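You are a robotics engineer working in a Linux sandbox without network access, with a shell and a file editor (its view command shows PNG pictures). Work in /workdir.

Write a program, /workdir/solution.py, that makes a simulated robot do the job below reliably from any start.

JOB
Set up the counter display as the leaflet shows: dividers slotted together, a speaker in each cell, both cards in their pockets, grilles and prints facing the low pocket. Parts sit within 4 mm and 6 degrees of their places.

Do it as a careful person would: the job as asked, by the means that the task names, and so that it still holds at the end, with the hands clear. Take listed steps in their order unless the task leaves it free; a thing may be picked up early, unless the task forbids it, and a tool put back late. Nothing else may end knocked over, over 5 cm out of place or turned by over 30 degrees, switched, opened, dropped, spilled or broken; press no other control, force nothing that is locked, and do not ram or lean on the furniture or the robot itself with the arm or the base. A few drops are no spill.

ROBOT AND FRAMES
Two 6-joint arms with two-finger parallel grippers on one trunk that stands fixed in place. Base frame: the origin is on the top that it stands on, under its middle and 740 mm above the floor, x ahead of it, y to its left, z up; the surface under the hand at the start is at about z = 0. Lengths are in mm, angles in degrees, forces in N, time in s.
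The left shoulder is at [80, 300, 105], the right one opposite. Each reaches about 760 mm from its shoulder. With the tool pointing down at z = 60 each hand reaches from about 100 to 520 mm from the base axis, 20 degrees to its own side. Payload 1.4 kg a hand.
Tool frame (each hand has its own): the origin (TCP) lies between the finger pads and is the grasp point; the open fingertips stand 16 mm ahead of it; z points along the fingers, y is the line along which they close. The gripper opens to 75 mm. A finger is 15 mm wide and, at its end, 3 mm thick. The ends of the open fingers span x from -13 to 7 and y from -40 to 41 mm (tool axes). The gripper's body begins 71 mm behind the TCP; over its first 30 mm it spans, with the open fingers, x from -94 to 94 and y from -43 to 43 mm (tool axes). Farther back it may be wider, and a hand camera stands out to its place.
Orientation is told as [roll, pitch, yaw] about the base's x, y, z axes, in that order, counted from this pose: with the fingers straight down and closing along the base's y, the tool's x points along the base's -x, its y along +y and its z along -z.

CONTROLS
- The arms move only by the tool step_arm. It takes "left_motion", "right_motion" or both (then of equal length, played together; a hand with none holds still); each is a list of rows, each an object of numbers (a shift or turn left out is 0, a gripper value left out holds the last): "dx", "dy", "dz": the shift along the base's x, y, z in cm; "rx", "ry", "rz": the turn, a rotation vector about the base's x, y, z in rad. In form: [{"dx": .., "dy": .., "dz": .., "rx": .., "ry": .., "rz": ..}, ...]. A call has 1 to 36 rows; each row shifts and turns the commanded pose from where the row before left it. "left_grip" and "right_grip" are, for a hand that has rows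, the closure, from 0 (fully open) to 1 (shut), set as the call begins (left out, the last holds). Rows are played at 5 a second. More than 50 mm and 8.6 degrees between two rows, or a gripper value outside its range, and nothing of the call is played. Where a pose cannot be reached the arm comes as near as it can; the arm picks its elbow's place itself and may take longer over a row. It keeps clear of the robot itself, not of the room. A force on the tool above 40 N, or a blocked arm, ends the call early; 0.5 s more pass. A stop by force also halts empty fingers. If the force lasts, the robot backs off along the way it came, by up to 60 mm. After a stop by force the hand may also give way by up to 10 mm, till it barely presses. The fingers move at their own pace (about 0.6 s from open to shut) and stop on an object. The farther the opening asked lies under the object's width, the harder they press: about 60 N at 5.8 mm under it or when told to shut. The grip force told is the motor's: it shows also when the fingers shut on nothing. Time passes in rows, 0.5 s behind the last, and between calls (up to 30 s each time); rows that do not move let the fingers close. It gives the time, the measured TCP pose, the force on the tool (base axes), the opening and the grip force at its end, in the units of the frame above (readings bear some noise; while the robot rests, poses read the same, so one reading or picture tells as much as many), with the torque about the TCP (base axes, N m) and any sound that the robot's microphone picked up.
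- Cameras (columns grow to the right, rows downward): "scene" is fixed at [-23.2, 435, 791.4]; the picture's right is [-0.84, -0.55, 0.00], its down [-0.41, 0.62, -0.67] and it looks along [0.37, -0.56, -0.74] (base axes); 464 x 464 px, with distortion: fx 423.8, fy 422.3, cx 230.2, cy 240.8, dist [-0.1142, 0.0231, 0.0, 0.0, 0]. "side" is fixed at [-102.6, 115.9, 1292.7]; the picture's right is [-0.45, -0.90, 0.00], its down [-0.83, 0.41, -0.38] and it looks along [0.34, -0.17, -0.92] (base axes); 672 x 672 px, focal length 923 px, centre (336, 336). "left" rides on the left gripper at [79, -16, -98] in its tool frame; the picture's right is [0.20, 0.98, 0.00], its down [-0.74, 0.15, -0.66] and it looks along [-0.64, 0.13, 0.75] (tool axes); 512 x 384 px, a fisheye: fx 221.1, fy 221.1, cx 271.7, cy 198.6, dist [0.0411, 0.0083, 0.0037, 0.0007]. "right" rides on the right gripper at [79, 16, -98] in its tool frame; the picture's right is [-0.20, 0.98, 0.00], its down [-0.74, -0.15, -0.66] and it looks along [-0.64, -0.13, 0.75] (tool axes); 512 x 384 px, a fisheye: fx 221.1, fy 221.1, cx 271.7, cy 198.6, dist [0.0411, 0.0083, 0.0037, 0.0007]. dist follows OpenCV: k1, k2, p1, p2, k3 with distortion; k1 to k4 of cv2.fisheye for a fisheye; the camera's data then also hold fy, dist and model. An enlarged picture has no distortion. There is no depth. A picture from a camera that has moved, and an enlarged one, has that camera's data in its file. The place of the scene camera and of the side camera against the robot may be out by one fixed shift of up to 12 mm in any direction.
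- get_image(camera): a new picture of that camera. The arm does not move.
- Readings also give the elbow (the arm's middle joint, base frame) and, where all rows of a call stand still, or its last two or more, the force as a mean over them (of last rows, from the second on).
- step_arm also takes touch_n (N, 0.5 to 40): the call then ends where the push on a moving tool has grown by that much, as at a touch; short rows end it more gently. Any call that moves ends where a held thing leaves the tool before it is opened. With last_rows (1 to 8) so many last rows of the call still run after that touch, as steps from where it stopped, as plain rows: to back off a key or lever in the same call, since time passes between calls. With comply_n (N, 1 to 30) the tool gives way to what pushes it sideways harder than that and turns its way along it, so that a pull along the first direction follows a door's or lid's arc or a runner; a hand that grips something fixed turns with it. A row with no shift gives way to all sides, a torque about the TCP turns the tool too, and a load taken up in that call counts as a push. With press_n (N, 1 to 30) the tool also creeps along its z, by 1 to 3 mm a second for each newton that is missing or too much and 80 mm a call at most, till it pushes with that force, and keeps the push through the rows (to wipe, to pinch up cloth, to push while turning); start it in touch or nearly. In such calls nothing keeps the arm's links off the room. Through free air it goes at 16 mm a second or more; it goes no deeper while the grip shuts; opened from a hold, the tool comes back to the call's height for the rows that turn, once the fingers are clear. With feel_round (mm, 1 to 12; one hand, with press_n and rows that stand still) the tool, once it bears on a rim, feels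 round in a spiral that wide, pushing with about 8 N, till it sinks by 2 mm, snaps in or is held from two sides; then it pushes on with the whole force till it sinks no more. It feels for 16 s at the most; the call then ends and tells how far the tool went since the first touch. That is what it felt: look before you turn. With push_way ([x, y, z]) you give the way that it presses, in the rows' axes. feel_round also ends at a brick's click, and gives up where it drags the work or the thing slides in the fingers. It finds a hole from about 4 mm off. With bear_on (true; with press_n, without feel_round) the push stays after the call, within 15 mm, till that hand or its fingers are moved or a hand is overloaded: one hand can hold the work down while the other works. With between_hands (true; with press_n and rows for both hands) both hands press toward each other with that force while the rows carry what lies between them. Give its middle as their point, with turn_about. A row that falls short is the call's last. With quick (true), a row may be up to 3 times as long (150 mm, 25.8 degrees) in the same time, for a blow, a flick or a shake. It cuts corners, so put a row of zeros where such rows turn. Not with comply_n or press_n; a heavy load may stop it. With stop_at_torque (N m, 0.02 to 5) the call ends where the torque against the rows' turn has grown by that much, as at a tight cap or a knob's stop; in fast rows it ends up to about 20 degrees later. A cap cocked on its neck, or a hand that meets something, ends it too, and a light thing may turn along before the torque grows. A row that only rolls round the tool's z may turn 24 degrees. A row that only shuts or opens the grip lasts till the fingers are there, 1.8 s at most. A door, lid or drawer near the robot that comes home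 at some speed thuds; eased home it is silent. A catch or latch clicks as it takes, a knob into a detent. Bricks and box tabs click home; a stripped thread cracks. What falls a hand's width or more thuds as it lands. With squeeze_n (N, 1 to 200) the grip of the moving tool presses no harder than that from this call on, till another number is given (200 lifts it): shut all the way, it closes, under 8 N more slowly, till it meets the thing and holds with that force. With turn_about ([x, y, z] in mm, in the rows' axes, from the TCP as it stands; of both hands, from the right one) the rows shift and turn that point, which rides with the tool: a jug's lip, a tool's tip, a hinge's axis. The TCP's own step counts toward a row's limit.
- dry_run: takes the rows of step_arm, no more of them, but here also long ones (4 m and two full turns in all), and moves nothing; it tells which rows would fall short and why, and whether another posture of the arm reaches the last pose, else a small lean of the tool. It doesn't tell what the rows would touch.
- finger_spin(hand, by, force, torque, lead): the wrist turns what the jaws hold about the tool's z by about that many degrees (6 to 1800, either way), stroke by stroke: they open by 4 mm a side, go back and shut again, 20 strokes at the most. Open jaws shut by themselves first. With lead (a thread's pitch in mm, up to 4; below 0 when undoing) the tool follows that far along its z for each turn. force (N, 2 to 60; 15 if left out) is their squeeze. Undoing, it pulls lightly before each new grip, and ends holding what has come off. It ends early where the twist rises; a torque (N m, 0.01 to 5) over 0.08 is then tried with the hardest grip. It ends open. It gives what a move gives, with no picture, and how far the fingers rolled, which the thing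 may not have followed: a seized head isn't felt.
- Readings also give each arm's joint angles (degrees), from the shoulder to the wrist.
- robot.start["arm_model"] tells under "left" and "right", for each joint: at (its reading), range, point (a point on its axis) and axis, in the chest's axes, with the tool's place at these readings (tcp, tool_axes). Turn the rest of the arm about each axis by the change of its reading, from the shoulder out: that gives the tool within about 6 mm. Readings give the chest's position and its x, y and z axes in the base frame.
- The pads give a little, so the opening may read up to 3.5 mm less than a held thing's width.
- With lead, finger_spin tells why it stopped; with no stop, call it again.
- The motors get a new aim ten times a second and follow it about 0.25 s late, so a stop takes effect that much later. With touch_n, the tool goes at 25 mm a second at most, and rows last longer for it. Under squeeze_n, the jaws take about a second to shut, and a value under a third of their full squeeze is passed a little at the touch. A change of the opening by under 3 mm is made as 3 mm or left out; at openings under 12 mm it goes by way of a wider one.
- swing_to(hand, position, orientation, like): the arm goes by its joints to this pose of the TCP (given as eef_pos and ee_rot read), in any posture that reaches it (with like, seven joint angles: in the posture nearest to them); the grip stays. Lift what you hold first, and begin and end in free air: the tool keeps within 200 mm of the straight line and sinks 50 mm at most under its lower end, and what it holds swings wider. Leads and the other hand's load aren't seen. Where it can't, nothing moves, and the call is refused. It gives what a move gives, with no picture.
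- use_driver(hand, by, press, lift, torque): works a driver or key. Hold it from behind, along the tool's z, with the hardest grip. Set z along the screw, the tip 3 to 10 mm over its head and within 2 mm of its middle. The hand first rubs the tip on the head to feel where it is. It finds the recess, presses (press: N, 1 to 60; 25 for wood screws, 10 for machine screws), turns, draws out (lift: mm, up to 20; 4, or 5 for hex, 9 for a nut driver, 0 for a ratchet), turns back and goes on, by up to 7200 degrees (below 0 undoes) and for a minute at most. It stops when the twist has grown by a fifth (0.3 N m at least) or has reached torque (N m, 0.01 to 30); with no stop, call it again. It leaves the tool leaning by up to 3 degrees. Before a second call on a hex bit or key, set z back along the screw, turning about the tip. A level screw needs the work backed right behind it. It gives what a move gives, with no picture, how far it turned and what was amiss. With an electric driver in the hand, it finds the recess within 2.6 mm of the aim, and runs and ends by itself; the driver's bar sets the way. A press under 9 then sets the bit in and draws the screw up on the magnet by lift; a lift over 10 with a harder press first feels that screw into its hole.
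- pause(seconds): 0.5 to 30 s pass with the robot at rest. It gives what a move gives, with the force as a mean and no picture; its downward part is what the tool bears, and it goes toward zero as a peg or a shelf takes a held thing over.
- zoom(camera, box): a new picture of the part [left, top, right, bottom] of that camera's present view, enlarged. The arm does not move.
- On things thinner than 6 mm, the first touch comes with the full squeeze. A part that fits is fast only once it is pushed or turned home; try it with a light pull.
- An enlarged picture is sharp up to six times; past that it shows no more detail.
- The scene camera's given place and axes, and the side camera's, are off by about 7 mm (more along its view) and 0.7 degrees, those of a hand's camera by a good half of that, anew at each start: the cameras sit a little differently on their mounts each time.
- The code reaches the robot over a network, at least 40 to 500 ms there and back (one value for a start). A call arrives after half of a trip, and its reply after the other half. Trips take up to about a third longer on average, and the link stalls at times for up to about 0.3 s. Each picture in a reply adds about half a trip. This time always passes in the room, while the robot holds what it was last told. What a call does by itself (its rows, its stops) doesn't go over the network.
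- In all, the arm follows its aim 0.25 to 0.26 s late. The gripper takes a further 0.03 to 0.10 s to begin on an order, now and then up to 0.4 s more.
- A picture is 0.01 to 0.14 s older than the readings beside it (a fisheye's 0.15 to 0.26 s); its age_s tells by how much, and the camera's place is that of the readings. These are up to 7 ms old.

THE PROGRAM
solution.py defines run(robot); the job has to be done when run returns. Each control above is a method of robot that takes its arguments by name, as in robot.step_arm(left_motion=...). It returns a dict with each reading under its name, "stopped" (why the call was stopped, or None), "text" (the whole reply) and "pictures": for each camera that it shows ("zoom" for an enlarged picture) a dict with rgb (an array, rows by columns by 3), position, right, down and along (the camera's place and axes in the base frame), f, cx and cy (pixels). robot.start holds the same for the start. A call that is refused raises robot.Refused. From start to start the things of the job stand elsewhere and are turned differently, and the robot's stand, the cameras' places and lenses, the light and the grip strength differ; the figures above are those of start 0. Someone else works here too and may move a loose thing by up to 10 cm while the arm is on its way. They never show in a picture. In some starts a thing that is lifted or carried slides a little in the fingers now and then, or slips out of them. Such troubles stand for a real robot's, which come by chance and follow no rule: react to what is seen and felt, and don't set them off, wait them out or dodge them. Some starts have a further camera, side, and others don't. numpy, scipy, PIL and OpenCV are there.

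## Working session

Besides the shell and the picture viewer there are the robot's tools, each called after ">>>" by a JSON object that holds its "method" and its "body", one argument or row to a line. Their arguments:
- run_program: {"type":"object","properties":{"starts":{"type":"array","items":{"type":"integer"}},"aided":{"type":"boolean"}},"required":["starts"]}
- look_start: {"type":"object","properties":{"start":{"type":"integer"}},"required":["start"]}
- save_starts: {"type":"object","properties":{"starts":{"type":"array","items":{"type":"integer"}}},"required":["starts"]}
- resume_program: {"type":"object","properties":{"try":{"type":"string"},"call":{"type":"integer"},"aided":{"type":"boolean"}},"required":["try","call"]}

Start 0 reads:
clock: 0.0
left_eef_pos: [396.6, 295.8, 115.2]
left_ee_rot: [-0.4, 0.9, 0.0]
left_wrist_force: [0.3, 0.2, 0.2]
left_torque: [0.01, 0.0, -0.02]
left_grip_width: 75.0
left_grasp_force: 0.1
left_joint angles: [0.4, 25.2, 0.0, 76.1, 79.6, 89.6, 0.4]
left_elbow: [192.1, 299.1, 343.9]
right_eef_pos: [396.8, -295.6, 120.5]
right_ee_rot: [0.4, 1.7, -0.1]
right_wrist_force: [-0.1, 0.5, -0.8]
right_torque: [-0.02, 0.0, 0.0]
right_grip_width: 75.0
right_grasp_force: 0.1
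right_joint angles: [0.5, 26.2, 0.0, 73.6, 82.0, 89.6, 0.6]
right_elbow: [197.0, -299.1, 341.8]
chest position: [0.2, -0.1, 105.0]
chest axes: [[1.0, 0.0, 0.0], [0.0, 1.0, 0.0], [0.0, 0.0, 1.0]]
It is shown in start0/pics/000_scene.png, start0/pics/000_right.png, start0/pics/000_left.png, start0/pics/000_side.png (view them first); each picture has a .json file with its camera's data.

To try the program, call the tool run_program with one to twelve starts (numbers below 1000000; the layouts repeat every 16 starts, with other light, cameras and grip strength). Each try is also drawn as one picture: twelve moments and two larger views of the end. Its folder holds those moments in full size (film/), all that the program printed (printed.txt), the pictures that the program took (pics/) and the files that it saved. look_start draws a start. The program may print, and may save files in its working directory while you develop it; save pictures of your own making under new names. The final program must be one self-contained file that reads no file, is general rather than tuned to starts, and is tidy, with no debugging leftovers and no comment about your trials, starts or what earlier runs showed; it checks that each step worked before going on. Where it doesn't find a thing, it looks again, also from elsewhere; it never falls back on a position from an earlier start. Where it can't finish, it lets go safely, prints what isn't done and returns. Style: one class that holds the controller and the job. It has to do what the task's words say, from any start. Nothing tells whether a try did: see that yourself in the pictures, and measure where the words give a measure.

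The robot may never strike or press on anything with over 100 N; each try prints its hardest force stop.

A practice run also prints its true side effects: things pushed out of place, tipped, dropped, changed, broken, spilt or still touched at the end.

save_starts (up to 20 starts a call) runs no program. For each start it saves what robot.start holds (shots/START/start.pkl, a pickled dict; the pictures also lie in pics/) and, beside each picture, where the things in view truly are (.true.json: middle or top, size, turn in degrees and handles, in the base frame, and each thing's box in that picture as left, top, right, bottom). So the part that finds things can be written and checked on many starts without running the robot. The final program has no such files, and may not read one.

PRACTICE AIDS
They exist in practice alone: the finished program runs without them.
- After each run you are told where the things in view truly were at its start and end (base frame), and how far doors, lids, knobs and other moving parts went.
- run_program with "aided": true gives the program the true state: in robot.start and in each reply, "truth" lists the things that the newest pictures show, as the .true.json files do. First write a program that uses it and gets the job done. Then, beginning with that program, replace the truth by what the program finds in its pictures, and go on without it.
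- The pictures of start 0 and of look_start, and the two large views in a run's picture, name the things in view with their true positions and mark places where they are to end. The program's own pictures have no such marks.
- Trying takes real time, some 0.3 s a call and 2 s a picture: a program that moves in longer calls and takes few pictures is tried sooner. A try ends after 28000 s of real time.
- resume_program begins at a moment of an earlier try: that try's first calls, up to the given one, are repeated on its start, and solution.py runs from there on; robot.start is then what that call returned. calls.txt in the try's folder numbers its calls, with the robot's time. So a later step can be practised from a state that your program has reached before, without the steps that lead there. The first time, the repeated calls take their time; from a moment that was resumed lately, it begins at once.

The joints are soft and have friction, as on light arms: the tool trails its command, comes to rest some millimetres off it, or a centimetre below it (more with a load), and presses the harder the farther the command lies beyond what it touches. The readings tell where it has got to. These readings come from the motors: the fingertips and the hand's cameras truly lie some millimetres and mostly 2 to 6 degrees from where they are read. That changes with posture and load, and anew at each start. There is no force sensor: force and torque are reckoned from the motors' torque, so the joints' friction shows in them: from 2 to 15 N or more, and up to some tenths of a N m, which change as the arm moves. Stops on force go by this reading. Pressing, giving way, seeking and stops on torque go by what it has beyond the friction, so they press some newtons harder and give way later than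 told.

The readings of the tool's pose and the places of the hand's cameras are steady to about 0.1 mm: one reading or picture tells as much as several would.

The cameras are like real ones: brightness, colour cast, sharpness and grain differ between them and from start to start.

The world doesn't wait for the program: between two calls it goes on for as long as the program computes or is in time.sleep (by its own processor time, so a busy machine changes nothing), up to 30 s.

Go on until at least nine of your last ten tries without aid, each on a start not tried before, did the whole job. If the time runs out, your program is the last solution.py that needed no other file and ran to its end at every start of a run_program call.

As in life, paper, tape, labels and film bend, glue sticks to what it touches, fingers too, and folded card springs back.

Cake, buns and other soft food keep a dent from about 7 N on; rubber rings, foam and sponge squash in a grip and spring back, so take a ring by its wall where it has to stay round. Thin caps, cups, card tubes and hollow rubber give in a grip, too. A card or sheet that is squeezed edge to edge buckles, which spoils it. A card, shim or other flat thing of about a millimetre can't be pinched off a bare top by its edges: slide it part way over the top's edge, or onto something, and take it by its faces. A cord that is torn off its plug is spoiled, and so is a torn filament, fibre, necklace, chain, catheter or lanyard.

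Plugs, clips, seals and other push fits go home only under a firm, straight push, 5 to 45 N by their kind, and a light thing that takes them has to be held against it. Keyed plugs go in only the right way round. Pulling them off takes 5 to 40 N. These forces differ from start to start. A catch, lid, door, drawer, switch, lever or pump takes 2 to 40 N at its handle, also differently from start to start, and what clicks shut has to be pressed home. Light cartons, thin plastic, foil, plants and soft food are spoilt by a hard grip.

```bash
cd /workdir; ls -laR . | head -50; cat start0/pics/*.json; nproc; free -g
```

```text
.:
total 16
drwxr-xr-x  4 agent agent 4096 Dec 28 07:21 .
drwxr-xr-x 22 root  root  4096 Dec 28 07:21 ..
drwxr-xr-x  2 agent agent 4096 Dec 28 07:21 pics
drwxr-xr-x  3 agent agent 4096 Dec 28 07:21 start0

./pics:
total 8
drwxr-xr-x 2 agent agent 4096 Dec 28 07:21 .
drwxr-xr-x 4 agent agent 4096 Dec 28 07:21 ..

./start0:
total 12
drwxr-xr-x 3 agent agent 4096 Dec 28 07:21 .
drwxr-xr-x 4 agent agent 4096 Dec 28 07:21 ..
drwxr-xr-x 2 agent agent 4096 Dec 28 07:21 pics

./start0/pics:
total 1612
drwxr-xr-x 2 agent agent   4096 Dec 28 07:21 .
drwxr-xr-x 3 agent agent   4096 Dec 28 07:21 ..
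-rw-r--r-- 1 agent agent    268 Jan  1  1970 000_left.json
-rw-r--r-- 1 agent agent 262756 Jan  1  1970 000_left.png
-rw-r--r-- 1 agent agent    270 Jan  1  1970 000_right.json
-rw-r--r-- 1 agent agent 339830 Jan  1  1970 000_right.png
-rw-r--r-- 1 agent agent    268 Jan  1  1970 000_scene.json
-rw-r--r-- 1 agent agent 329772 Jan  1  1970 000_scene.png
-rw-r--r-- 1 agent agent    197 Jan  1  1970 000_side.json
-rw-r--r-- 1 agent agent 686431 Jan  1  1970 000_side.png
{"position": [319.1, 278.7, 214.9], "right": [-0.2037, 0.979, -0.0053], "down": [0.7482, 0.1592, 0.644], "along": [0.6313, 0.1273, -0.765], "f": 221.1, "cx": 271.7, "cy": 198.6, "fy": 221.1, "dist": [0.0411, 0.0083, 0.0037, 0.0007], "model": "fisheye", "age_s": 0.216}{"position": [321.5, -279.5, 221.0], "right": [0.2038, 0.9791, 0.0003], "down": [0.7578, -0.158, 0.633], "along": [0.6198, -0.1288, -0.7741], "f": 221.1, "cx": 271.7, "cy": 198.6, "fy": 221.1, "dist": [0.0411, 0.0083, 0.0037, 0.0007], "model": "fisheye", "age_s": 0.209}{"position": [-23.2, 435.0, 791.4], "right": [-0.8359, -0.5489, 0.0], "down": [-0.4061, 0.6185, -0.6728], "along": [0.3692, -0.5624, -0.7399], "f": 423.8, "cx": 230.2, "cy": 240.8, "fy": 422.3, "dist": [-0.1142, 0.0231, 0.0, 0.0, 0], "model": "radial", "age_s": 0.104}{"position": [-102.6, 115.9, 1292.7], "right": [-0.4461, -0.895, 0.0], "down": [-0.8268, 0.4121, -0.3828], "along": [0.3426, -0.1708, -0.9238], "f": 923.2, "cx": 336.0, "cy": 336.0, "age_s": 0.046}2
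               total        used        free      shared  buff/cache   available
Mem:               3           0           3           0           0           3
Swap:              0           0           0
```

View /workdir/start0/pics/000_scene.png

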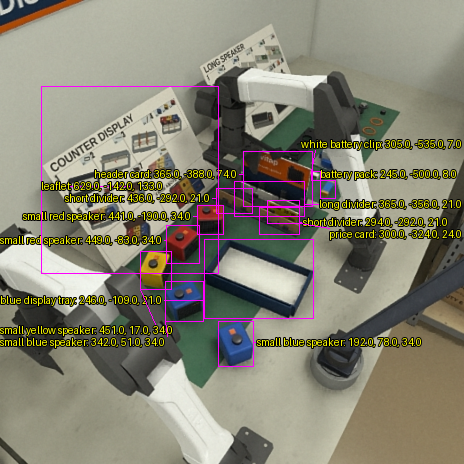

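View /workdir/start0/pics/000_side.png

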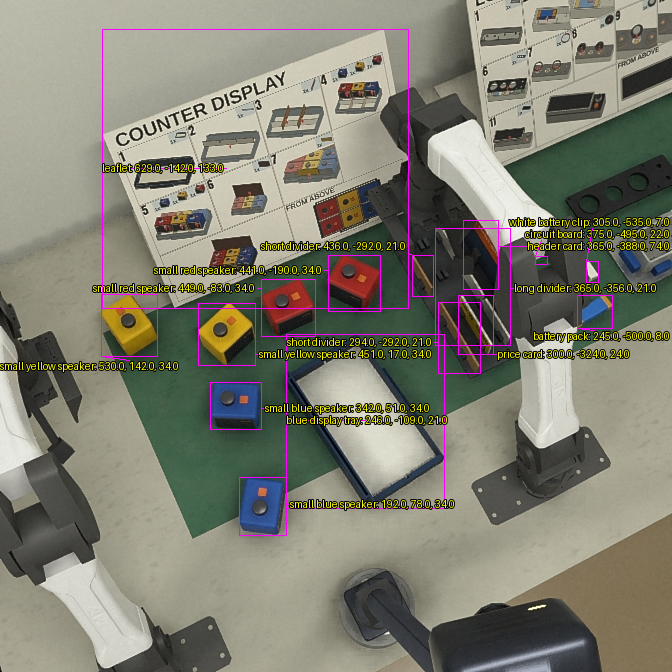

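View /workdir/start0/pics/000_left.png

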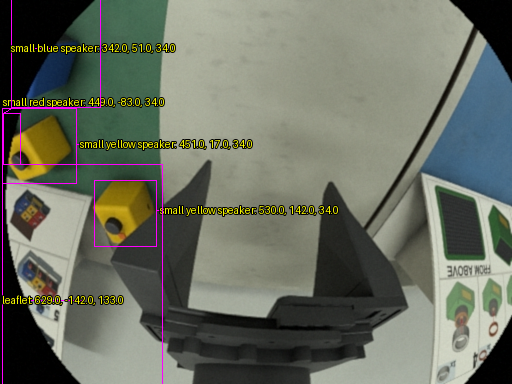

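View /workdir/start0/pics/000_right.png

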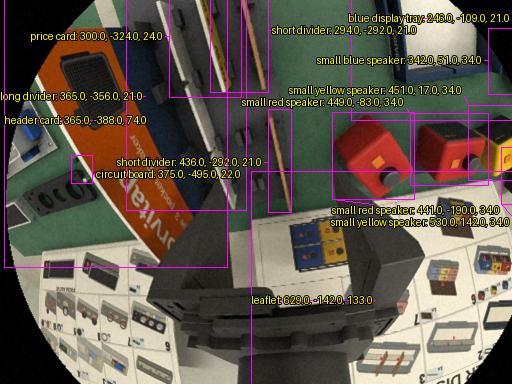

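>>> {"method": "save_starts", "body": {
  "starts": [0,1,2,3,4,5,6,7,8,9,10,11,12,13,14,15]
}}

```text
shots/0: start.pkl, pics/000_scene.true.json, pics/000_right.true.json, pics/000_left.true.json, pics/000_side.true.json
shots/1: start.pkl, pics/000_scene.true.json, pics/000_right.true.json, pics/000_left.true.json, pics/000_side.true.json
shots/2: start.pkl, pics/000_scene.true.json, pics/000_right.true.json, pics/000_left.true.json, pics/000_side.true.json
shots/3: start.pkl, pics/000_scene.true.json, pics/000_right.true.json, pics/000_left.true.json, pics/000_side.true.json
shots/4: start.pkl, pics/000_scene.true.json, pics/000_right.true.json, pics/000_left.true.json, pics/000_side.true.json
shots/5: start.pkl, pics/000_scene.true.json, pics/000_right.true.json, pics/000_left.true.json, pics/000_side.true.json
shots/6: start.pkl, pics/000_scene.true.json, pics/000_right.true.json, pics/000_left.true.json, pics/000_side.true.json
shots/7: start.pkl, pics/000_scene.true.json, pics/000_right.true.json, pics/000_left.true.json, pics/000_side.true.json
shots/8: start.pkl, pics/000_scene.true.json, pics/000_right.true.json, pics/000_left.true.json, pics/000_side.true.json
shots/9: start.pkl, pics/000_scene.true.json, pics/000_right.true.json, pics/000_left.true.json, pics/000_side.true.json
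shots/10: start.pkl, pics/000_scene.true.json, pics/000_right.true.json, pics/000_left.true.json, pics/000_side.true.json
shots/11: start.pkl, pics/000_scene.true.json, pics/000_right.true.json, pics/000_left.true.json, pics/000_side.true.json
shots/12: start.pkl, pics/000_scene.true.json, pics/000_right.true.json, pics/000_left.true.json, pics/000_side.true.json
shots/13: start.pkl, pics/000_scene.true.json, pics/000_right.true.json, pics/000_left.true.json, pics/000_side.true.json
shots/14: start.pkl, pics/000_scene.true.json, pics/000_right.true.json, pics/000_left.true.json, pics/000_side.true.json
shots/15: start.pkl, pics/000_scene.true.json, pics/000_right.true.json, pics/000_left.true.json, pics/000_side.true.json
```

```bash
cd /workdir; ls -R shots | head -40; cat shots/0/pics/*side.true.json; python3 -c "
import pickle
d=pickle.load(open('shots/0/start.pkl','rb'))
for k,v in d.items():
    if k!='pictures': print(k, v)
"
```

```text
shots:
0
1
10
11
12
13
14
15
2
3
4
5
6
7
8
9

shots/0:
pics
start.pkl

shots/0/pics:
000_left.json
000_left.png
000_left.true.json
000_right.json
000_right.png
000_right.true.json
000_scene.json
000_scene.png
000_scene.true.json
000_side.json
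000_side.png
000_side.true.json

shots/1:
pics
start.pkl

{"time_s": 0.0, "things": [{"name": "blue display tray", "centre": [246.0, -109.0, 21.0], "size": [227.0, 136.0, 42.0], "yaw": 6.0, "tilt": 0, "foot_top_z": [0.0, 42.0], "box": [286, 334, 444, 508]}, {"name": "long divider", "centre": [365.0, -356.0, 21.0], "size": [220.0, 3.0, 30.0], "yaw": -180.0, "tilt": 0, "foot_top_z": [6.0, 36.0], "box": [435, 228, 510, 345]}, {"name": "short divider", "centre": [436.0, -292.0, 21.0], "size": [115.0, 3.0, 30.0], "yaw": -180.0, "tilt": 0, "foot_top_z": [6.0, 36.0], "box": [412, 255, 433, 296]}, {"name": "short divider", "centre": [294.0, -292.0, 21.0], "size": [115.0, 3.0, 30.0], "yaw": -180.0, "tilt": 0, "foot_top_z": [6.0, 36.0], "box": [438, 302, 480, 373]}, {"name": "small red speaker", "centre": [441.0, -190.0, 34.0], "size": [66.0, 54.0, 67.0], "yaw": -144.0, "tilt": 0, "foot_top_z": [0.0, 67.0], "box": [328, 255, 380, 311]}, {"name": "small red speaker", "centre": [449.0, -83.0, 34.0], "size": [66.0, 54.0, 67.0], "yaw": -91.0, "tilt": 0, "foot_top_z": [0.0, 67.0], "box": [261, 279, 315, 336]}, {"name": "small yellow speaker", "centre": [530.0, 142.0, 34.0], "size": [66.0, 54.0, 67.0], "yaw": 10.0, "tilt": 0, "foot_top_z": [0.0, 67.0], "box": [101, 294, 157, 356]}, {"name": "small yellow speaker", "centre": [451.0, 17.0, 34.0], "size": [66.0, 54.0, 67.0], "yaw": -70.0, "tilt": 0, "foot_top_z": [0.0, 67.0], "box": [198, 303, 255, 365]}, {"name": "small blue speaker", "centre": [192.0, 78.0, 34.0], "size": [66.0, 54.0, 67.0], "yaw": -34.0, "tilt": 0, "foot_top_z": [0.0, 67.0], "box": [239, 477, 286, 535]}, {"name": "small blue speaker", "centre": [342.0, 51.0, 34.0], "size": [66.0, 54.0, 67.0], "yaw": -119.0, "tilt": 0, "foot_top_z": [0.0, 67.0], "box": [210, 382, 261, 429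]}, {"name": "header card", "centre": [365.0, -388.0, 74.0], "size": [200.0, 3.0, 135.0], "yaw": -180.0, "tilt": 0, "foot_top_z": [6.0, 141.0], "box": [463, 220, 498, 289]}, {"name": "price card", "centre": [300.0, -324.0, 24.0], "size": [90.0, 3.0, 36.0], "yaw": -180.0, "tilt": 0, "foot_top_z": [6.0, 42.0], "box": [458, 295, 493, 354]}, {"name": "circuit board", "centre": [375.0, -495.0, 22.0], "size": [82.0, 44.0, 44.0], "yaw": -93.0, "tilt": 0, "foot_top_z": [0.0, 44.0], "box": [535, 256, 547, 264]}, {"name": "leaflet", "centre": [629.0, -142.0, 133.0], "size": [420.0, 193.0, 265.0], "yaw": -91.0, "tilt": 0, "foot_top_z": [0.0, 265.0], "box": [102, 29, 408, 308]}, {"name": "battery pack", "centre": [245.0, -500.0, 8.0], "size": [64.0, 22.0, 16.0], "yaw": -86.0, "tilt": 0, "foot_top_z": [0.0, 16.0], "box": [577, 295, 612, 328]}, {"name": "white battery clip", "centre": [305.0, -535.0, 7.0], "size": [14.0, 29.0, 13.0], "yaw": -90.0, "tilt": 0, "foot_top_z": [0.0, 13.0], "box": [586, 261, 598, 282]}]}stopped None
text clock: 0.0
left_eef_pos: [396.6, 295.8, 115.2]
left_ee_rot: [-0.4, 0.9, 0.0]
left_wrist_force: [0.3, 0.2, 0.2]
left_torque: [0.01, 0.0, -0.02]
left_grip_width: 75.0
left_grasp_force: 0.1
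left_joint angles: [0.4, 25.2, 0.0, 76.1, 79.6, 89.6, 0.4]
left_elbow: [192.1, 299.1, 343.9]
right_eef_pos: [396.8, -295.6, 120.5]
right_ee_rot: [0.4, 1.7, -0.1]
right_wrist_force: [-0.1, 0.5, -0.8]
right_torque: [-0.02, 0.0, 0.0]
right_grip_width: 75.0
right_grasp_force: 0.1
right_joint angles: [0.5, 26.2, 0.0, 73.6, 82.0, 89.6, 0.6]
right_elbow: [197.0, -299.1, 341.8]
chest position: [0.2, -0.1, 105.0]
chest axes: [[1.0, 0.0, 0.0], [0.0, 1.0, 0.0], [0.0, 0.0, 1.0]]
clock 0.0
left_eef_pos [396.6, 295.8, 115.2]
left_ee_rot [-0.4, 0.9, 0.0]
left_wrist_force [0.3, 0.2, 0.2]
left_torque [0.01, 0.0, -0.02]
left_grip_width 75.0
left_grasp_force 0.1
left_joint angles [0.4, 25.2, 0.0, 76.1, 79.6, 89.6, 0.4]
left_elbow [192.1, 299.1, 343.9]
right_eef_pos [396.8, -295.6, 120.5]
right_ee_rot [0.4, 1.7, -0.1]
right_wrist_force [-0.1, 0.5, -0.8]
right_torque [-0.02, 0.0, 0.0]
right_grip_width 75.0
right_grasp_force 0.1
right_joint angles [0.5, 26.2, 0.0, 73.6, 82.0, 89.6, 0.6]
right_elbow [197.0, -299.1, 341.8]
chest position [0.2, -0.1, 105.0]
chest axes [[1.0, 0.0, 0.0], [0.0, 1.0, 0.0], [0.0, 0.0, 1.0]]
arm_model {'left': {'at': [0.43, 25.2, 0.01, 76.08, 79.63, 89.55, 0.44], 'range': [[-148.0, 173.0], [-88.0, 118.0], [0.0, 0.0], [2.0, 175.0], [-88.0, 88.0], [2.0, 178.0], [-118.0, 118.0]], 'point': [[60.0, 300.0, -40.9], [80.0, 299.8, 0.0], [80.0, 299.8, 0.0], [192.4, 299.0, 238.9], [444.4, 297.1, 249.9], [482.7, 296.8, 175.2], [442.7, 296.9, 140.6]], 'axis': [[0.0, 0.0, -1.0], [0.0075, 1.0, 0.0], [0.0, 0.0, 0.0], [0.0075, 1.0, 0.0], [0.0075, 1.0, 0.0], [0.9999, -0.0075, -0.0157], [0.0158, 0.0077, 0.9998]], 'slides': [False, False, False, False, False, False, False], 'tcp': [396.6, 295.8, 10.3], 'tool_axes': [[-0.9999, -0.0002, 0.0158], [-0.0004, 1.0, -0.0077], [-0.0158, -0.0077,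 -0.9998]]}, 'right': {'at': [0.49, 26.19, 0.0, 73.59, 81.96, 89.58, 0.55], 'range': [[-148.0, 173.0], [-88.0, 118.0], [0.0, 0.0], [2.0, 175.0], [-88.0, 88.0], [2.0, 178.0], [-118.0, 118.0]], 'point': [[60.0, -300.0, -40.9], [80.0, -299.8, 0.0], [80.0, -299.8, 0.0], [196.5, -298.8, 236.9], [448.1, -296.7, 254.4], [485.4, -296.4, 179.3], [444.8, -296.5, 145.2]], 'axis': [[0.0, 0.0, 1.0], [-0.0085, 1.0, 0.0], [0.0, 0.0, 0.0], [-0.0085, 1.0, 0.0], [-0.0085, 1.0, 0.0], [-0.9995, -0.0085, 0.0303], [-0.0304, 0.0071, -0.9995]], 'slides': [False, False, False, False, False, False, False], 'tcp': [396.9, -295.5, 15.6], 'tool_axes': [[-0.9995, 0.0011, 0.0304], [0.0013, 1.0, 0.007], [-0.0304, 0.0071, -0.9995]]}}
```

```bash
cd /workdir; mkdir -p tools v; cat > tools/truth.py <<'E'
import json,glob,sys
def truth(s, root='/workdir/shots'):
    T={}
    for f in glob.glob(f'{root}/{s}/pics/*.true.json'):
        for t in json.load(open(f))['things']:
            T[(t['name'],tuple(t['centre']))]=t
    return [T[k] for k in sorted(T)]
if __name__=='__main__':
    for s in sys.argv[1:]:
        print('---',s)
        for t in truth(s):
            print('  %-26s'%t['name'],t['centre'],t['size'],t['yaw'],t['tilt'],t['foot_top_z'],{k:v for k,v in t.items() if k not in('name','centre','size','yaw','tilt','foot_top_z','box')} or '')
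E
python3 tools/truth.py 0 1 2 3 4 5 6 7 8 9 10 11 12 13 14 15
```

```text
--- 0
  battery pack               [245.0, -500.0, 8.0] [64.0, 22.0, 16.0] -86.0 0 [0.0, 16.0] 
  blue display tray          [246.0, -109.0, 21.0] [227.0, 136.0, 42.0] 6.0 0 [0.0, 42.0] 
  circuit board              [375.0, -495.0, 22.0] [82.0, 44.0, 44.0] -93.0 0 [0.0, 44.0] 
  header card                [365.0, -388.0, 74.0] [200.0, 3.0, 135.0] -180.0 0 [6.0, 141.0] 
  leaflet                    [629.0, -142.0, 133.0] [420.0, 193.0, 265.0] -91.0 0 [0.0, 265.0] 
  long divider               [365.0, -356.0, 21.0] [220.0, 3.0, 30.0] -180.0 0 [6.0, 36.0] 
  price card                 [300.0, -324.0, 24.0] [90.0, 3.0, 36.0] -180.0 0 [6.0, 42.0] 
  short divider              [294.0, -292.0, 21.0] [115.0, 3.0, 30.0] -180.0 0 [6.0, 36.0] 
  short divider              [436.0, -292.0, 21.0] [115.0, 3.0, 30.0] -180.0 0 [6.0, 36.0] 
  small blue speaker         [192.0, 78.0, 34.0] [66.0, 54.0, 67.0] -34.0 0 [0.0, 67.0] 
  small blue speaker         [342.0, 51.0, 34.0] [66.0, 54.0, 67.0] -119.0 0 [0.0, 67.0] 
  small red speaker          [441.0, -190.0, 34.0] [66.0, 54.0, 67.0] -144.0 0 [0.0, 67.0] 
  small red speaker          [449.0, -83.0, 34.0] [66.0, 54.0, 67.0] -91.0 0 [0.0, 67.0] 
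  small yellow speaker       [451.0, 17.0, 34.0] [66.0, 54.0, 67.0] -70.0 0 [0.0, 67.0] 
  small yellow speaker       [530.0, 142.0, 34.0] [66.0, 54.0, 67.0] 10.0 0 [0.0, 67.0] 
  white battery clip         [305.0, -535.0, 7.0] [14.0, 29.0, 13.0] -90.0 0 [0.0, 13.0] 
--- 1
  battery pack               [245.0, -500.0, 8.0] [64.0, 22.0, 16.0] -86.0 0 [0.0, 16.0] 
  blue display tray          [247.0, -152.0, 21.0] [227.0, 136.0, 42.0] 168.0 0 [0.0, 42.0] 
  circuit board              [375.0, -495.0, 22.0] [82.0, 44.0, 44.0] -93.0 0 [0.0, 44.0] 
  header card                [365.0, -388.0, 74.0] [200.0, 3.0, 135.0] -180.0 0 [6.0, 141.0] 
  leaflet                    [630.0, -130.0, 133.0] [420.0, 193.0, 265.0] -90.0 0 [0.0, 265.0] 
  long divider               [365.0, -356.0, 21.0] [220.0, 3.0, 30.0] -180.0 0 [6.0, 36.0] 
  price card                 [300.0, -324.0, 24.0] [90.0, 3.0, 36.0] -180.0 0 [6.0, 42.0] 
  short divider              [294.0, -292.0, 21.0] [115.0, 3.0, 30.0] -180.0 0 [6.0, 36.0] 
  short divider              [436.0, -292.0, 21.0] [115.0, 3.0, 30.0] -180.0 0 [6.0, 36.0] 
  small blue speaker         [329.0, 33.0, 34.0] [66.0, 54.0, 67.0] -101.0 0 [0.0, 67.0] 
  small blue speaker         [344.0, 171.0, 34.0] [66.0, 54.0, 67.0] -167.0 0 [0.0, 67.0] 
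  small red speaker          [191.0, 97.0, 34.0] [66.0, 54.0, 67.0] 48.0 0 [0.0, 67.0] 
  small red speaker          [446.0, -208.0, 34.0] [66.0, 54.0, 67.0] -95.0 0 [0.0, 67.0] 
  small yellow speaker       [237.0, -3.0, 34.0] [66.0, 54.0, 67.0] -59.0 0 [0.0, 67.0] 
  small yellow speaker       [452.0, 4.0, 34.0] [66.0, 54.0, 67.0] 25.0 0 [0.0, 67.0] 
  white battery clip         [305.0, -535.0, 7.0] [14.0, 29.0, 13.0] -90.0 0 [0.0, 13.0] 
--- 2
  battery pack               [245.0, -500.0, 8.0] [64.0, 22.0, 16.0] -86.0 0 [0.0, 16.0] 
  blue display tray          [188.0, -54.0, 21.0] [227.0, 136.0, 42.0] 1.0 0 [0.0, 42.0] 
  circuit board              [375.0, -495.0, 22.0] [82.0, 44.0, 44.0] -93.0 0 [0.0, 44.0] 
  header card                [365.0, -388.0, 74.0] [200.0, 3.0, 135.0] -180.0 0 [6.0, 141.0] 
  leaflet                    [616.0, -148.0, 133.0] [420.0, 193.0, 265.0] -90.0 0 [0.0, 265.0] 
  long divider               [365.0, -356.0, 21.0] [220.0, 3.0, 30.0] -180.0 0 [6.0, 36.0] 
  price card                 [300.0, -324.0, 24.0] [90.0, 3.0, 36.0] -180.0 0 [6.0, 42.0] 
  red wireless module        [305.0, -468.0, 5.0] [24.0, 14.0, 10.0] -90.0 0 [0.0, 10.0] 
  short divider              [294.0, -292.0, 21.0] [115.0, 3.0, 30.0] -180.0 0 [6.0, 36.0] 
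  short divider              [436.0, -292.0, 21.0] [115.0, 3.0, 30.0] -180.0 0 [6.0, 36.0] 
  small blue speaker         [363.0, 256.0, 34.0] [66.0, 54.0, 67.0] -123.0 0 [0.0, 67.0] 
  small blue speaker         [420.0, -90.0, 34.0] [66.0, 54.0, 67.0] 156.0 0 [0.0, 67.0] 
  small red speaker          [227.0, 105.0, 34.0] [66.0, 54.0, 67.0] -59.0 0 [0.0, 67.0] 
  small red speaker          [404.0, -211.0, 34.0] [66.0, 54.0, 67.0] 146.0 0 [0.0, 67.0] 
  small yellow speaker       [353.0, 121.0, 34.0] [66.0, 54.0, 67.0] -176.0 0 [0.0, 67.0] 
  small yellow speaker       [406.0, 10.0, 34.0] [66.0, 54.0, 67.0] -133.0 0 [0.0, 67.0] 
--- 3
  battery pack               [245.0, -300.0, 8.0] [64.0, 22.0, 16.0] -86.0 0 [0.0, 16.0] 
  blue display tray          [228.0, 28.0, 21.0] [227.0, 136.0, 42.0] 173.0 0 [0.0, 42.0] 
  circuit board              [375.0, -295.0, 22.0] [82.0, 44.0, 44.0] -93.0 0 [0.0, 44.0] 
  header card                [365.0, -188.0, 74.0] [200.0, 3.0, 135.0] -180.0 0 [6.0, 141.0] 
  long divider               [365.0, -156.0, 21.0] [220.0, 3.0, 30.0] -180.0 0 [6.0, 36.0] 
  price card                 [300.0, -124.0, 24.0] [90.0, 3.0, 36.0] -180.0 0 [6.0, 42.0] 
  red wireless module        [305.0, -268.0, 5.0] [24.0, 14.0, 10.0] -90.0 0 [0.0, 10.0] 
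  short divider              [294.0, -92.0, 21.0] [115.0, 3.0, 30.0] -180.0 0 [6.0, 36.0] 
  short divider              [436.0, -92.0, 21.0] [115.0, 3.0, 30.0] -180.0 0 [6.0, 36.0] 
  small blue speaker         [162.0, 220.0, 34.0] [66.0, 54.0, 67.0] -126.0 0 [0.0, 67.0] 
  small blue speaker         [443.0, 427.0, 34.0] [66.0, 54.0, 67.0] 82.0 0 [0.0, 67.0] 
  small red speaker          [264.0, 205.0, 34.0] [66.0, 54.0, 67.0] -105.0 0 [0.0, 67.0] 
  small red speaker          [433.0, 109.0, 34.0] [66.0, 54.0, 67.0] -165.0 0 [0.0, 67.0] 
  small yellow speaker       [300.0, 303.0, 34.0] [66.0, 54.0, 67.0] 4.0 0 [0.0, 67.0] 
  small yellow speaker       [408.0, 280.0, 34.0] [66.0, 54.0, 67.0] 5.0 0 [0.0, 67.0] 
  white battery clip         [305.0, -335.0, 7.0] [14.0, 29.0, 13.0] -90.0 0 [0.0, 13.0] 
--- 4
  battery pack               [245.0, -500.0, 8.0] [64.0, 22.0, 16.0] -86.0 0 [0.0, 16.0] 
  blue display tray          [255.0, -149.0, 21.0] [227.0, 136.0, 42.0] -155.0 0 [0.0, 42.0] 
  circuit board              [375.0, -495.0, 22.0] [82.0, 44.0, 44.0] -93.0 0 [0.0, 44.0] 
  header card                [365.0, -388.0, 74.0] [200.0, 3.0, 135.0] -180.0 0 [6.0, 141.0] 
  long divider               [365.0, -356.0, 21.0] [220.0, 3.0, 30.0] -180.0 0 [6.0, 36.0] 
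  price card                 [300.0, -324.0, 24.0] [90.0, 3.0, 36.0] -180.0 0 [6.0, 42.0] 
  red wireless module        [305.0, -468.0, 5.0] [24.0, 14.0, 10.0] -90.0 0 [0.0, 10.0] 
  short divider              [294.0, -292.0, 21.0] [115.0, 3.0, 30.0] -180.0 0 [6.0, 36.0] 
  short divider              [436.0, -292.0, 21.0] [115.0, 3.0, 30.0] -180.0 0 [6.0, 36.0] 
  small blue speaker         [431.0, -91.0, 34.0] [66.0, 54.0, 67.0] -92.0 0 [0.0, 67.0] 
  small blue speaker         [472.0, 211.0, 34.0] [66.0, 54.0, 67.0] -145.0 0 [0.0, 67.0] 
  small red speaker          [191.0, 90.0, 34.0] [66.0, 54.0, 67.0] -76.0 0 [0.0, 67.0] 
  small red speaker          [465.0, -217.0, 34.0] [66.0, 54.0, 67.0] -99.0 0 [0.0, 67.0] 
  small yellow speaker       [440.0, 117.0, 34.0] [66.0, 54.0, 67.0] -5.0 0 [0.0, 67.0] 
  small yellow speaker       [456.0, 11.0, 34.0] [66.0, 54.0, 67.0] 112.0 0 [0.0, 67.0] 
  white battery clip         [305.0, -535.0, 7.0] [14.0, 29.0, 13.0] -90.0 0 [0.0, 13.0] 
--- 5
  battery pack               [245.0, -500.0, 8.0] [64.0, 22.0, 16.0] -86.0 0 [0.0, 16.0] 
  blue display tray          [192.0, -127.0, 21.0] [227.0, 136.0, 42.0] -78.0 0 [0.0, 42.0] 
  circuit board              [375.0, -495.0, 22.0] [82.0, 44.0, 44.0] -93.0 0 [0.0, 44.0] 
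  header card                [365.0, -388.0, 74.0] [200.0, 3.0, 135.0] -180.0 0 [6.0, 141.0] 
  leaflet                    [629.0, -130.0, 133.0] [420.0, 193.0, 265.0] -90.0 0 [0.0, 265.0] 
  long divider               [365.0, -356.0, 21.0] [220.0, 3.0, 30.0] -180.0 0 [6.0, 36.0] 
  price card                 [300.0, -324.0, 24.0] [90.0, 3.0, 36.0] -180.0 0 [6.0, 42.0] 
  short divider              [294.0, -292.0, 21.0] [115.0, 3.0, 30.0] -180.0 0 [6.0, 36.0] 
  short divider              [436.0, -292.0, 21.0] [115.0, 3.0, 30.0] -180.0 0 [6.0, 36.0] 
  small blue speaker         [406.0, 193.0, 34.0] [66.0, 54.0, 67.0] 39.0 0 [0.0, 67.0] 
  small blue speaker         [451.0, -20.0, 34.0] [66.0, 54.0, 67.0] -38.0 0 [0.0, 67.0] 
  small red speaker          [351.0, -42.0, 34.0] [66.0, 54.0, 67.0] 63.0 0 [0.0, 67.0] 
  small red speaker          [459.0, -170.0, 34.0] [66.0, 54.0, 67.0] 138.0 0 [0.0, 67.0] 
  small yellow speaker       [257.0, 212.0, 34.0] [66.0, 54.0, 67.0] -79.0 0 [0.0, 67.0] 
  small yellow speaker       [367.0, 89.0, 34.0] [66.0, 54.0, 67.0] -68.0 0 [0.0, 67.0] 
  torn driver                [180.0, 580.0, 13.0] [38.0, 38.0, 26.0] -90.0 0 [0.0, 27.0] 
--- 6
  battery pack               [245.0, -500.0, 8.0] [64.0, 22.0, 16.0] -86.0 0 [0.0, 16.0] 
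  blue display tray          [243.0, -107.0, 21.0] [227.0, 136.0, 42.0] 176.0 0 [0.0, 42.0] 
  circuit board              [375.0, -495.0, 22.0] [82.0, 44.0, 44.0] -93.0 0 [0.0, 44.0] 
  header card                [365.0, -388.0, 74.0] [200.0, 3.0, 135.0] -180.0 0 [6.0, 141.0] 
  leaflet                    [629.0, -130.0, 133.0] [420.0, 193.0, 265.0] -90.0 0 [0.0, 265.0] 
  long divider               [365.0, -356.0, 21.0] [220.0, 3.0, 30.0] -180.0 0 [6.0, 36.0] 
  price card                 [300.0, -324.0, 24.0] [90.0, 3.0, 36.0] -180.0 0 [6.0, 42.0] 
  short divider              [294.0, -292.0, 21.0] [115.0, 3.0, 30.0] -180.0 0 [6.0, 36.0] 
  short divider              [436.0, -292.0, 21.0] [115.0, 3.0, 30.0] -180.0 0 [6.0, 36.0] 
  small blue speaker         [156.0, 194.0, 34.0] [66.0, 54.0, 67.0] 125.0 0 [0.0, 67.0] 
  small blue speaker         [466.0, -50.0, 34.0] [66.0, 54.0, 67.0] -155.0 0 [0.0, 67.0] 
  small red speaker          [322.0, 41.0, 34.0] [66.0, 54.0, 67.0] 106.0 0 [0.0, 67.0] 
  small red speaker          [473.0, -156.0, 34.0] [66.0, 54.0, 67.0] -2.0 0 [0.0, 67.0] 
  small yellow speaker       [380.0, 162.0, 34.0] [66.0, 54.0, 67.0] -162.0 0 [0.0, 67.0] 
  small yellow speaker       [464.0, 60.0, 34.0] [66.0, 54.0, 67.0] -142.0 0 [0.0, 67.0] 
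  white battery clip         [305.0, -535.0, 7.0] [14.0, 29.0, 13.0] -90.0 0 [0.0, 13.0] 
--- 7
  black baffle               [405.0, -665.0, 9.0] [190.0, 56.0, 17.0] -90.0 0 [0.0, 17.0] 
  blue display tray          [250.0, -104.0, 21.0] [227.0, 136.0, 42.0] -28.0 0 [0.0, 42.0] 
  header card                [365.0, -388.0, 74.0] [200.0, 3.0, 135.0] -180.0 0 [6.0, 141.0] 
  leaflet                    [499.0, 720.0, 133.0] [420.0, 193.0, 265.0] -90.0 0 [0.0, 265.0] 
  leaflet                    [629.0, -130.0, 133.0] [420.0, 193.0, 265.0] -90.0 0 [0.0, 265.0] 
  long divider               [365.0, -356.0, 21.0] [220.0, 3.0, 30.0] -180.0 0 [6.0, 36.0] 
  long grey shell            [290.0, -700.0, 28.0] [190.0, 56.0, 40.0] -90.0 0 [8.0, 48.0] 
  price card                 [300.0, -324.0, 24.0] [90.0, 3.0, 36.0] -180.0 0 [6.0, 42.0] 
  short divider              [294.0, -292.0, 21.0] [115.0, 3.0, 30.0] -180.0 0 [6.0, 36.0] 
  short divider              [436.0, -292.0, 21.0] [115.0, 3.0, 30.0] -180.0 0 [6.0, 36.0] 
  small blue speaker         [476.0, -106.0, 34.0] [66.0, 54.0, 67.0] -51.0 0 [0.0, 67.0] 
  small blue speaker         [514.0, 182.0, 34.0] [66.0, 54.0, 67.0] -99.0 0 [0.0, 67.0] 
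  small red speaker          [384.0, 205.0, 34.0] [66.0, 54.0, 67.0] -103.0 0 [0.0, 67.0] 
  small red speaker          [439.0, -206.0, 34.0] [66.0, 54.0, 67.0] -66.0 0 [0.0, 67.0] 
  small yellow speaker       [394.0, 94.0, 34.0] [66.0, 54.0, 67.0] -112.0 0 [0.0, 67.0] 
  small yellow speaker       [454.0, -4.0, 34.0] [66.0, 54.0, 67.0] -73.0 0 [0.0, 67.0] 
--- 8
  battery pack               [245.0, -500.0, 8.0] [64.0, 22.0, 16.0] -86.0 0 [0.0, 16.0] 
  blue display tray          [271.0, -170.0, 21.0] [227.0, 136.0, 42.0] 5.0 0 [0.0, 42.0] 
  circuit board              [375.0, -495.0, 22.0] [82.0, 44.0, 44.0] -93.0 0 [0.0, 44.0] 
  header card                [365.0, -388.0, 74.0] [200.0, 3.0, 135.0] -180.0 0 [6.0, 141.0] 
  leaflet                    [627.0, -122.0, 133.0] [420.0, 193.0, 265.0] -89.0 0 [0.0, 265.0] 
  long divider               [365.0, -356.0, 21.0] [220.0, 3.0, 30.0] -180.0 0 [6.0, 36.0] 
  price card                 [300.0, -324.0, 24.0] [90.0, 3.0, 36.0] -180.0 0 [6.0, 42.0] 
  short divider              [294.0, -292.0, 21.0] [115.0, 3.0, 30.0] -180.0 0 [6.0, 36.0] 
  short divider              [436.0, -292.0, 21.0] [115.0, 3.0, 30.0] -180.0 0 [6.0, 36.0] 
  small blue speaker         [253.0, -35.0, 34.0] [66.0, 54.0, 67.0] 144.0 0 [0.0, 67.0] 
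  small blue speaker         [510.0, 163.0, 34.0] [66.0, 54.0, 67.0] 107.0 0 [0.0, 67.0] 
  small red speaker          [223.0, 76.0, 34.0] [66.0, 54.0, 67.0] 169.0 0 [0.0, 67.0] 
  small red speaker          [458.0, -174.0, 34.0] [66.0, 54.0, 67.0] 45.0 0 [0.0, 67.0] 
  small yellow speaker       [352.0, 126.0, 34.0] [66.0, 54.0, 67.0] -62.0 0 [0.0, 67.0] 
  small yellow speaker       [431.0, 14.0, 34.0] [66.0, 54.0, 67.0] -104.0 0 [0.0, 67.0] 
  white battery clip         [305.0, -535.0, 7.0] [14.0, 29.0, 13.0] -90.0 0 [0.0, 13.0] 
--- 9
  battery pack               [245.0, -300.0, 8.0] [64.0, 22.0, 16.0] -86.0 0 [0.0, 16.0] 
  blue display tray          [201.0, 78.0, 21.0] [227.0, 136.0, 42.0] -69.0 0 [0.0, 42.0] 
  circuit board              [375.0, -295.0, 22.0] [82.0, 44.0, 44.0] -93.0 0 [0.0, 44.0] 
  header card                [365.0, -188.0, 74.0] [200.0, 3.0, 135.0] -180.0 0 [6.0, 141.0] 
  long divider               [365.0, -156.0, 21.0] [220.0, 3.0, 30.0] -180.0 0 [6.0, 36.0] 
  price card                 [300.0, -124.0, 24.0] [90.0, 3.0, 36.0] -180.0 0 [6.0, 42.0] 
  red wireless module        [305.0, -268.0, 5.0] [24.0, 14.0, 10.0] -90.0 0 [0.0, 10.0] 
  short divider              [294.0, -92.0, 21.0] [115.0, 3.0, 30.0] -180.0 0 [6.0, 36.0] 
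  short divider              [436.0, -92.0, 21.0] [115.0, 3.0, 30.0] -180.0 0 [6.0, 36.0] 
  small blue speaker         [396.0, 290.0, 34.0] [66.0, 54.0, 67.0] -102.0 0 [0.0, 67.0] 
  small blue speaker         [414.0, 78.0, 34.0] [66.0, 54.0, 67.0] -166.0 0 [0.0, 67.0] 
  small red speaker          [219.0, 259.0, 34.0] [66.0, 54.0, 67.0] -95.0 0 [0.0, 67.0] 
  small red speaker          [434.0, -31.0, 34.0] [66.0, 54.0, 67.0] 5.0 0 [0.0, 67.0] 
  small yellow speaker       [298.0, 343.0, 34.0] [66.0, 54.0, 67.0] 102.0 0 [0.0, 67.0] 
  small yellow speaker       [472.0, 177.0, 34.0] [66.0, 54.0, 67.0] 74.0 0 [0.0, 67.0] 
  white battery clip         [305.0, -335.0, 7.0] [14.0, 29.0, 13.0] -90.0 0 [0.0, 13.0] 
--- 10
  battery pack               [245.0, -500.0, 8.0] [64.0, 22.0, 16.0] -86.0 0 [0.0, 16.0] 
  blue display tray          [232.0, -140.0, 21.0] [227.0, 136.0, 42.0] 179.0 0 [0.0, 42.0] 
  circuit board              [375.0, -495.0, 22.0] [82.0, 44.0, 44.0] -93.0 0 [0.0, 44.0] 
  header card                [365.0, -388.0, 74.0] [200.0, 3.0, 135.0] -180.0 0 [6.0, 141.0] 
  leaflet                    [630.0, -193.0, 133.0] [420.0, 193.0, 265.0] -91.0 0 [0.0, 265.0] 
  long divider               [365.0, -356.0, 21.0] [220.0, 3.0, 30.0] -180.0 0 [6.0, 36.0] 
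  price card                 [300.0, -324.0, 24.0] [90.0, 3.0, 36.0] -180.0 0 [6.0, 42.0] 
  red wireless module        [305.0, -468.0, 5.0] [24.0, 14.0, 10.0] -90.0 0 [0.0, 10.0] 
  short divider              [294.0, -292.0, 21.0] [115.0, 3.0, 30.0] -180.0 0 [6.0, 36.0] 
  short divider              [436.0, -292.0, 21.0] [115.0, 3.0, 30.0] -180.0 0 [6.0, 36.0] 
  small blue speaker         [346.0, 203.0, 34.0] [66.0, 54.0, 67.0] 136.0 0 [0.0, 67.0] 
  small blue speaker         [469.0, -15.0, 34.0] [66.0, 54.0, 67.0] 17.0 0 [0.0, 67.0] 
  small red speaker          [377.0, 84.0, 34.0] [66.0, 54.0, 67.0] -56.0 0 [0.0, 67.0] 
  small red speaker          [423.0, -121.0, 34.0] [66.0, 54.0, 67.0] 129.0 0 [0.0, 67.0] 
  small yellow speaker       [207.0, 182.0, 34.0] [66.0, 54.0, 67.0] 78.0 0 [0.0, 67.0] 
  small yellow speaker       [566.0, 81.0, 34.0] [66.0, 54.0, 67.0] 9.0 0 [0.0, 67.0] 
--- 11
  battery pack               [245.0, -300.0, 8.0] [64.0, 22.0, 16.0] -86.0 0 [0.0, 16.0] 
  blue display tray          [183.0, 77.0, 21.0] [227.0, 136.0, 42.0] 81.0 0 [0.0, 42.0] 
  circuit board              [375.0, -295.0, 22.0] [82.0, 44.0, 44.0] -93.0 0 [0.0, 44.0] 
  header card                [365.0, -188.0, 74.0] [200.0, 3.0, 135.0] -180.0 0 [6.0, 141.0] 
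  long divider               [365.0, -156.0, 21.0] [220.0, 3.0, 30.0] -180.0 0 [6.0, 36.0] 
  price card                 [300.0, -124.0, 24.0] [90.0, 3.0, 36.0] -180.0 0 [6.0, 42.0] 
  red wireless module        [305.0, -268.0, 5.0] [24.0, 14.0, 10.0] -90.0 0 [0.0, 10.0] 
  short divider              [294.0, -92.0, 21.0] [115.0, 3.0, 30.0] -180.0 0 [6.0, 36.0] 
  short divider              [436.0, -92.0, 21.0] [115.0, 3.0, 30.0] -180.0 0 [6.0, 36.0] 
  small blue speaker         [383.0, 430.0, 34.0] [66.0, 54.0, 67.0] -53.0 0 [0.0, 67.0] 
  small blue speaker         [454.0, 242.0, 34.0] [66.0, 54.0, 67.0] -122.0 0 [0.0, 67.0] 
  small red speaker          [286.0, 276.0, 34.0] [66.0, 54.0, 67.0] 119.0 0 [0.0, 67.0] 
  small red speaker          [476.0, 133.0, 34.0] [66.0, 54.0, 67.0] 156.0 0 [0.0, 67.0] 
  small yellow speaker       [249.0, 398.0, 34.0] [66.0, 54.0, 67.0] -160.0 0 [0.0, 67.0] 
  small yellow speaker       [359.0, 94.0, 34.0] [66.0, 54.0, 67.0] 61.0 0 [0.0, 67.0] 
  white battery clip         [305.0, -335.0, 7.0] [14.0, 29.0, 13.0] -90.0 0 [0.0, 13.0] 
--- 12
  blue display tray          [208.0, -197.0, 21.0] [227.0, 136.0, 42.0] -91.0 0 [0.0, 42.0] 
  circuit board              [275.0, -545.0, 22.0] [82.0, 44.0, 44.0] -93.0 0 [0.0, 44.0] 
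  header card                [265.0, -438.0, 74.0] [200.0, 3.0, 135.0] -180.0 0 [6.0, 141.0] 
  leaflet                    [501.0, -100.0, 133.0] [420.0, 193.0, 265.0] -93.0 0 [0.0, 265.0] 
  long divider               [265.0, -406.0, 21.0] [220.0, 3.0, 30.0] -180.0 0 [6.0, 36.0] 
  price card                 [200.0, -374.0, 24.0] [90.0, 3.0, 36.0] -180.0 0 [6.0, 42.0] 
  red wireless module        [205.0, -518.0, 5.0] [24.0, 14.0, 10.0] -90.0 0 [0.0, 10.0] 
  short divider              [194.0, -342.0, 21.0] [115.0, 3.0, 30.0] -180.0 0 [6.0, 36.0] 
  short divider              [336.0, -342.0, 21.0] [115.0, 3.0, 30.0] -180.0 0 [6.0, 36.0] 
  small blue speaker         [117.0, -10.0, 34.0] [66.0, 54.0, 67.0] -122.0 0 [0.0, 67.0] 
  small blue speaker         [245.0, 23.0, 34.0] [66.0, 54.0, 67.0] 156.0 0 [0.0, 67.0] 
  small red speaker          [68.0, -110.0, 34.0] [66.0, 54.0, 67.0] -32.0 0 [0.0, 67.0] 
  small red speaker          [337.0, -246.0, 34.0] [66.0, 54.0, 67.0] -112.0 0 [0.0, 67.0] 
  small yellow speaker       [172.0, 124.0, 34.0] [66.0, 54.0, 67.0] -82.0 0 [0.0, 67.0] 
  small yellow speaker       [339.0, -38.0, 34.0] [66.0, 54.0, 67.0] -80.0 0 [0.0, 67.0] 
  white battery clip         [205.0, -585.0, 7.0] [14.0, 29.0, 13.0] -90.0 0 [0.0, 13.0] 
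--- 13
  black baffle               [405.0, -665.0, 9.0] [190.0, 56.0, 17.0] -90.0 0 [0.0, 17.0] 
  blue display tray          [218.0, -105.0, 21.0] [227.0, 136.0, 42.0] -50.0 0 [0.0, 42.0] 
  circuit board              [375.0, -495.0, 22.0] [82.0, 44.0, 44.0] -93.0 0 [0.0, 44.0] 
  header card                [365.0, -388.0, 74.0] [200.0, 3.0, 135.0] -180.0 0 [6.0, 141.0] 
  leaflet                    [621.0, -140.0, 133.0] [420.0, 193.0, 265.0] -92.0 0 [0.0, 265.0] 
  long divider               [365.0, -356.0, 21.0] [220.0, 3.0, 30.0] -180.0 0 [6.0, 36.0] 
  price card                 [300.0, -324.0, 24.0] [90.0, 3.0, 36.0] -180.0 0 [6.0, 42.0] 
  short divider              [294.0, -292.0, 21.0] [115.0, 3.0, 30.0] -180.0 0 [6.0, 36.0] 
  short divider              [436.0, -292.0, 21.0] [115.0, 3.0, 30.0] -180.0 0 [6.0, 36.0] 
  small blue speaker         [400.0, -78.0, 34.0] [66.0, 54.0, 67.0] -10.0 0 [0.0, 67.0] 
  small blue speaker         [508.0, 183.0, 34.0] [66.0, 54.0, 67.0] 153.0 0 [0.0, 67.0] 
  small red speaker          [180.0, 81.0, 34.0] [66.0, 54.0, 67.0] -104.0 0 [0.0, 67.0] 
  small red speaker          [425.0, -177.0, 34.0] [66.0, 54.0, 67.0] -168.0 0 [0.0, 67.0] 
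  small yellow speaker       [407.0, 174.0, 34.0] [66.0, 54.0, 67.0] 24.0 0 [0.0, 67.0] 
  small yellow speaker       [413.0, 27.0, 34.0] [66.0, 54.0, 67.0] 164.0 0 [0.0, 67.0] 
  torn driver                [180.0, 580.0, 13.0] [38.0, 38.0, 26.0] -90.0 0 [0.0, 27.0] 
--- 14
  battery pack               [245.0, -500.0, 8.0] [64.0, 22.0, 16.0] -86.0 0 [0.0, 16.0] 
  blue display tray          [269.0, -123.0, 21.0] [227.0, 136.0, 42.0] -93.0 0 [0.0, 42.0] 
  circuit board              [375.0, -495.0, 22.0] [82.0, 44.0, 44.0] -93.0 0 [0.0, 44.0] 
  header card                [365.0, -388.0, 74.0] [200.0, 3.0, 135.0] -180.0 0 [6.0, 141.0] 
  leaflet                    [628.0, -113.0, 133.0] [420.0, 193.0, 265.0] -89.0 0 [0.0, 265.0] 
  long divider               [365.0, -356.0, 21.0] [220.0, 3.0, 30.0] -180.0 0 [6.0, 36.0] 
  price card                 [300.0, -324.0, 24.0] [90.0, 3.0, 36.0] -180.0 0 [6.0, 42.0] 
  short divider              [294.0, -292.0, 21.0] [115.0, 3.0, 30.0] -180.0 0 [6.0, 36.0] 
  short divider              [436.0, -292.0, 21.0] [115.0, 3.0, 30.0] -180.0 0 [6.0, 36.0] 
  small blue speaker         [470.0, -98.0, 34.0] [66.0, 54.0, 67.0] -159.0 0 [0.0, 67.0] 
  small blue speaker         [524.0, 234.0, 34.0] [66.0, 54.0, 67.0] -7.0 0 [0.0, 67.0] 
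  small red speaker          [378.0, 158.0, 34.0] [66.0, 54.0, 67.0] 177.0 0 [0.0, 67.0] 
  small red speaker          [431.0, -205.0, 34.0] [66.0, 54.0, 67.0] -75.0 0 [0.0, 67.0] 
  small yellow speaker       [133.0, -77.0, 34.0] [66.0, 54.0, 67.0] 36.0 0 [0.0, 67.0] 
  small yellow speaker       [380.0, 44.0, 34.0] [66.0, 54.0, 67.0] 172.0 0 [0.0, 67.0] 
  white battery clip         [305.0, -535.0, 7.0] [14.0, 29.0, 13.0] -90.0 0 [0.0, 13.0] 
--- 15
  black baffle               [405.0, -665.0, 9.0] [190.0, 56.0, 17.0] -90.0 0 [0.0, 17.0] 
  blue display tray          [244.0, -122.0, 21.0] [227.0, 136.0, 42.0] -117.0 0 [0.0, 42.0] 
  circuit board              [375.0, -495.0, 22.0] [82.0, 44.0, 44.0] -93.0 0 [0.0, 44.0] 
  header card                [365.0, -388.0, 74.0] [200.0, 3.0, 135.0] -180.0 0 [6.0, 141.0] 
  leaflet                    [632.0, -140.0, 133.0] [420.0, 193.0, 265.0] -90.0 0 [0.0, 265.0] 
  long divider               [365.0, -356.0, 21.0] [220.0, 3.0, 30.0] -180.0 0 [6.0, 36.0] 
  price card                 [300.0, -324.0, 24.0] [90.0, 3.0, 36.0] -180.0 0 [6.0, 42.0] 
  short divider              [294.0, -292.0, 21.0] [115.0, 3.0, 30.0] -180.0 0 [6.0, 36.0] 
  short divider              [436.0, -292.0, 21.0] [115.0, 3.0, 30.0] -180.0 0 [6.0, 36.0] 
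  small blue speaker         [472.0, -118.0, 34.0] [66.0, 54.0, 67.0] 139.0 0 [0.0, 67.0] 
  small blue speaker         [472.0, 124.0, 34.0] [66.0, 54.0, 67.0] -167.0 0 [0.0, 67.0] 
  small red speaker          [303.0, 196.0, 34.0] [66.0, 54.0, 67.0] 113.0 0 [0.0, 67.0] 
  small red speaker          [435.0, -214.0, 34.0] [66.0, 54.0, 67.0] -82.0 0 [0.0, 67.0] 
  small yellow speaker       [320.0, 78.0, 34.0] [66.0, 54.0, 67.0] -56.0 0 [0.0, 67.0] 
  small yellow speaker       [425.0, 8.0, 34.0] [66.0, 54.0, 67.0] -87.0 0 [0.0, 67.0] 
  torn driver                [180.0, 580.0, 13.0] [38.0, 38.0, 26.0] -90.0 0 [0.0, 27.0] 
```

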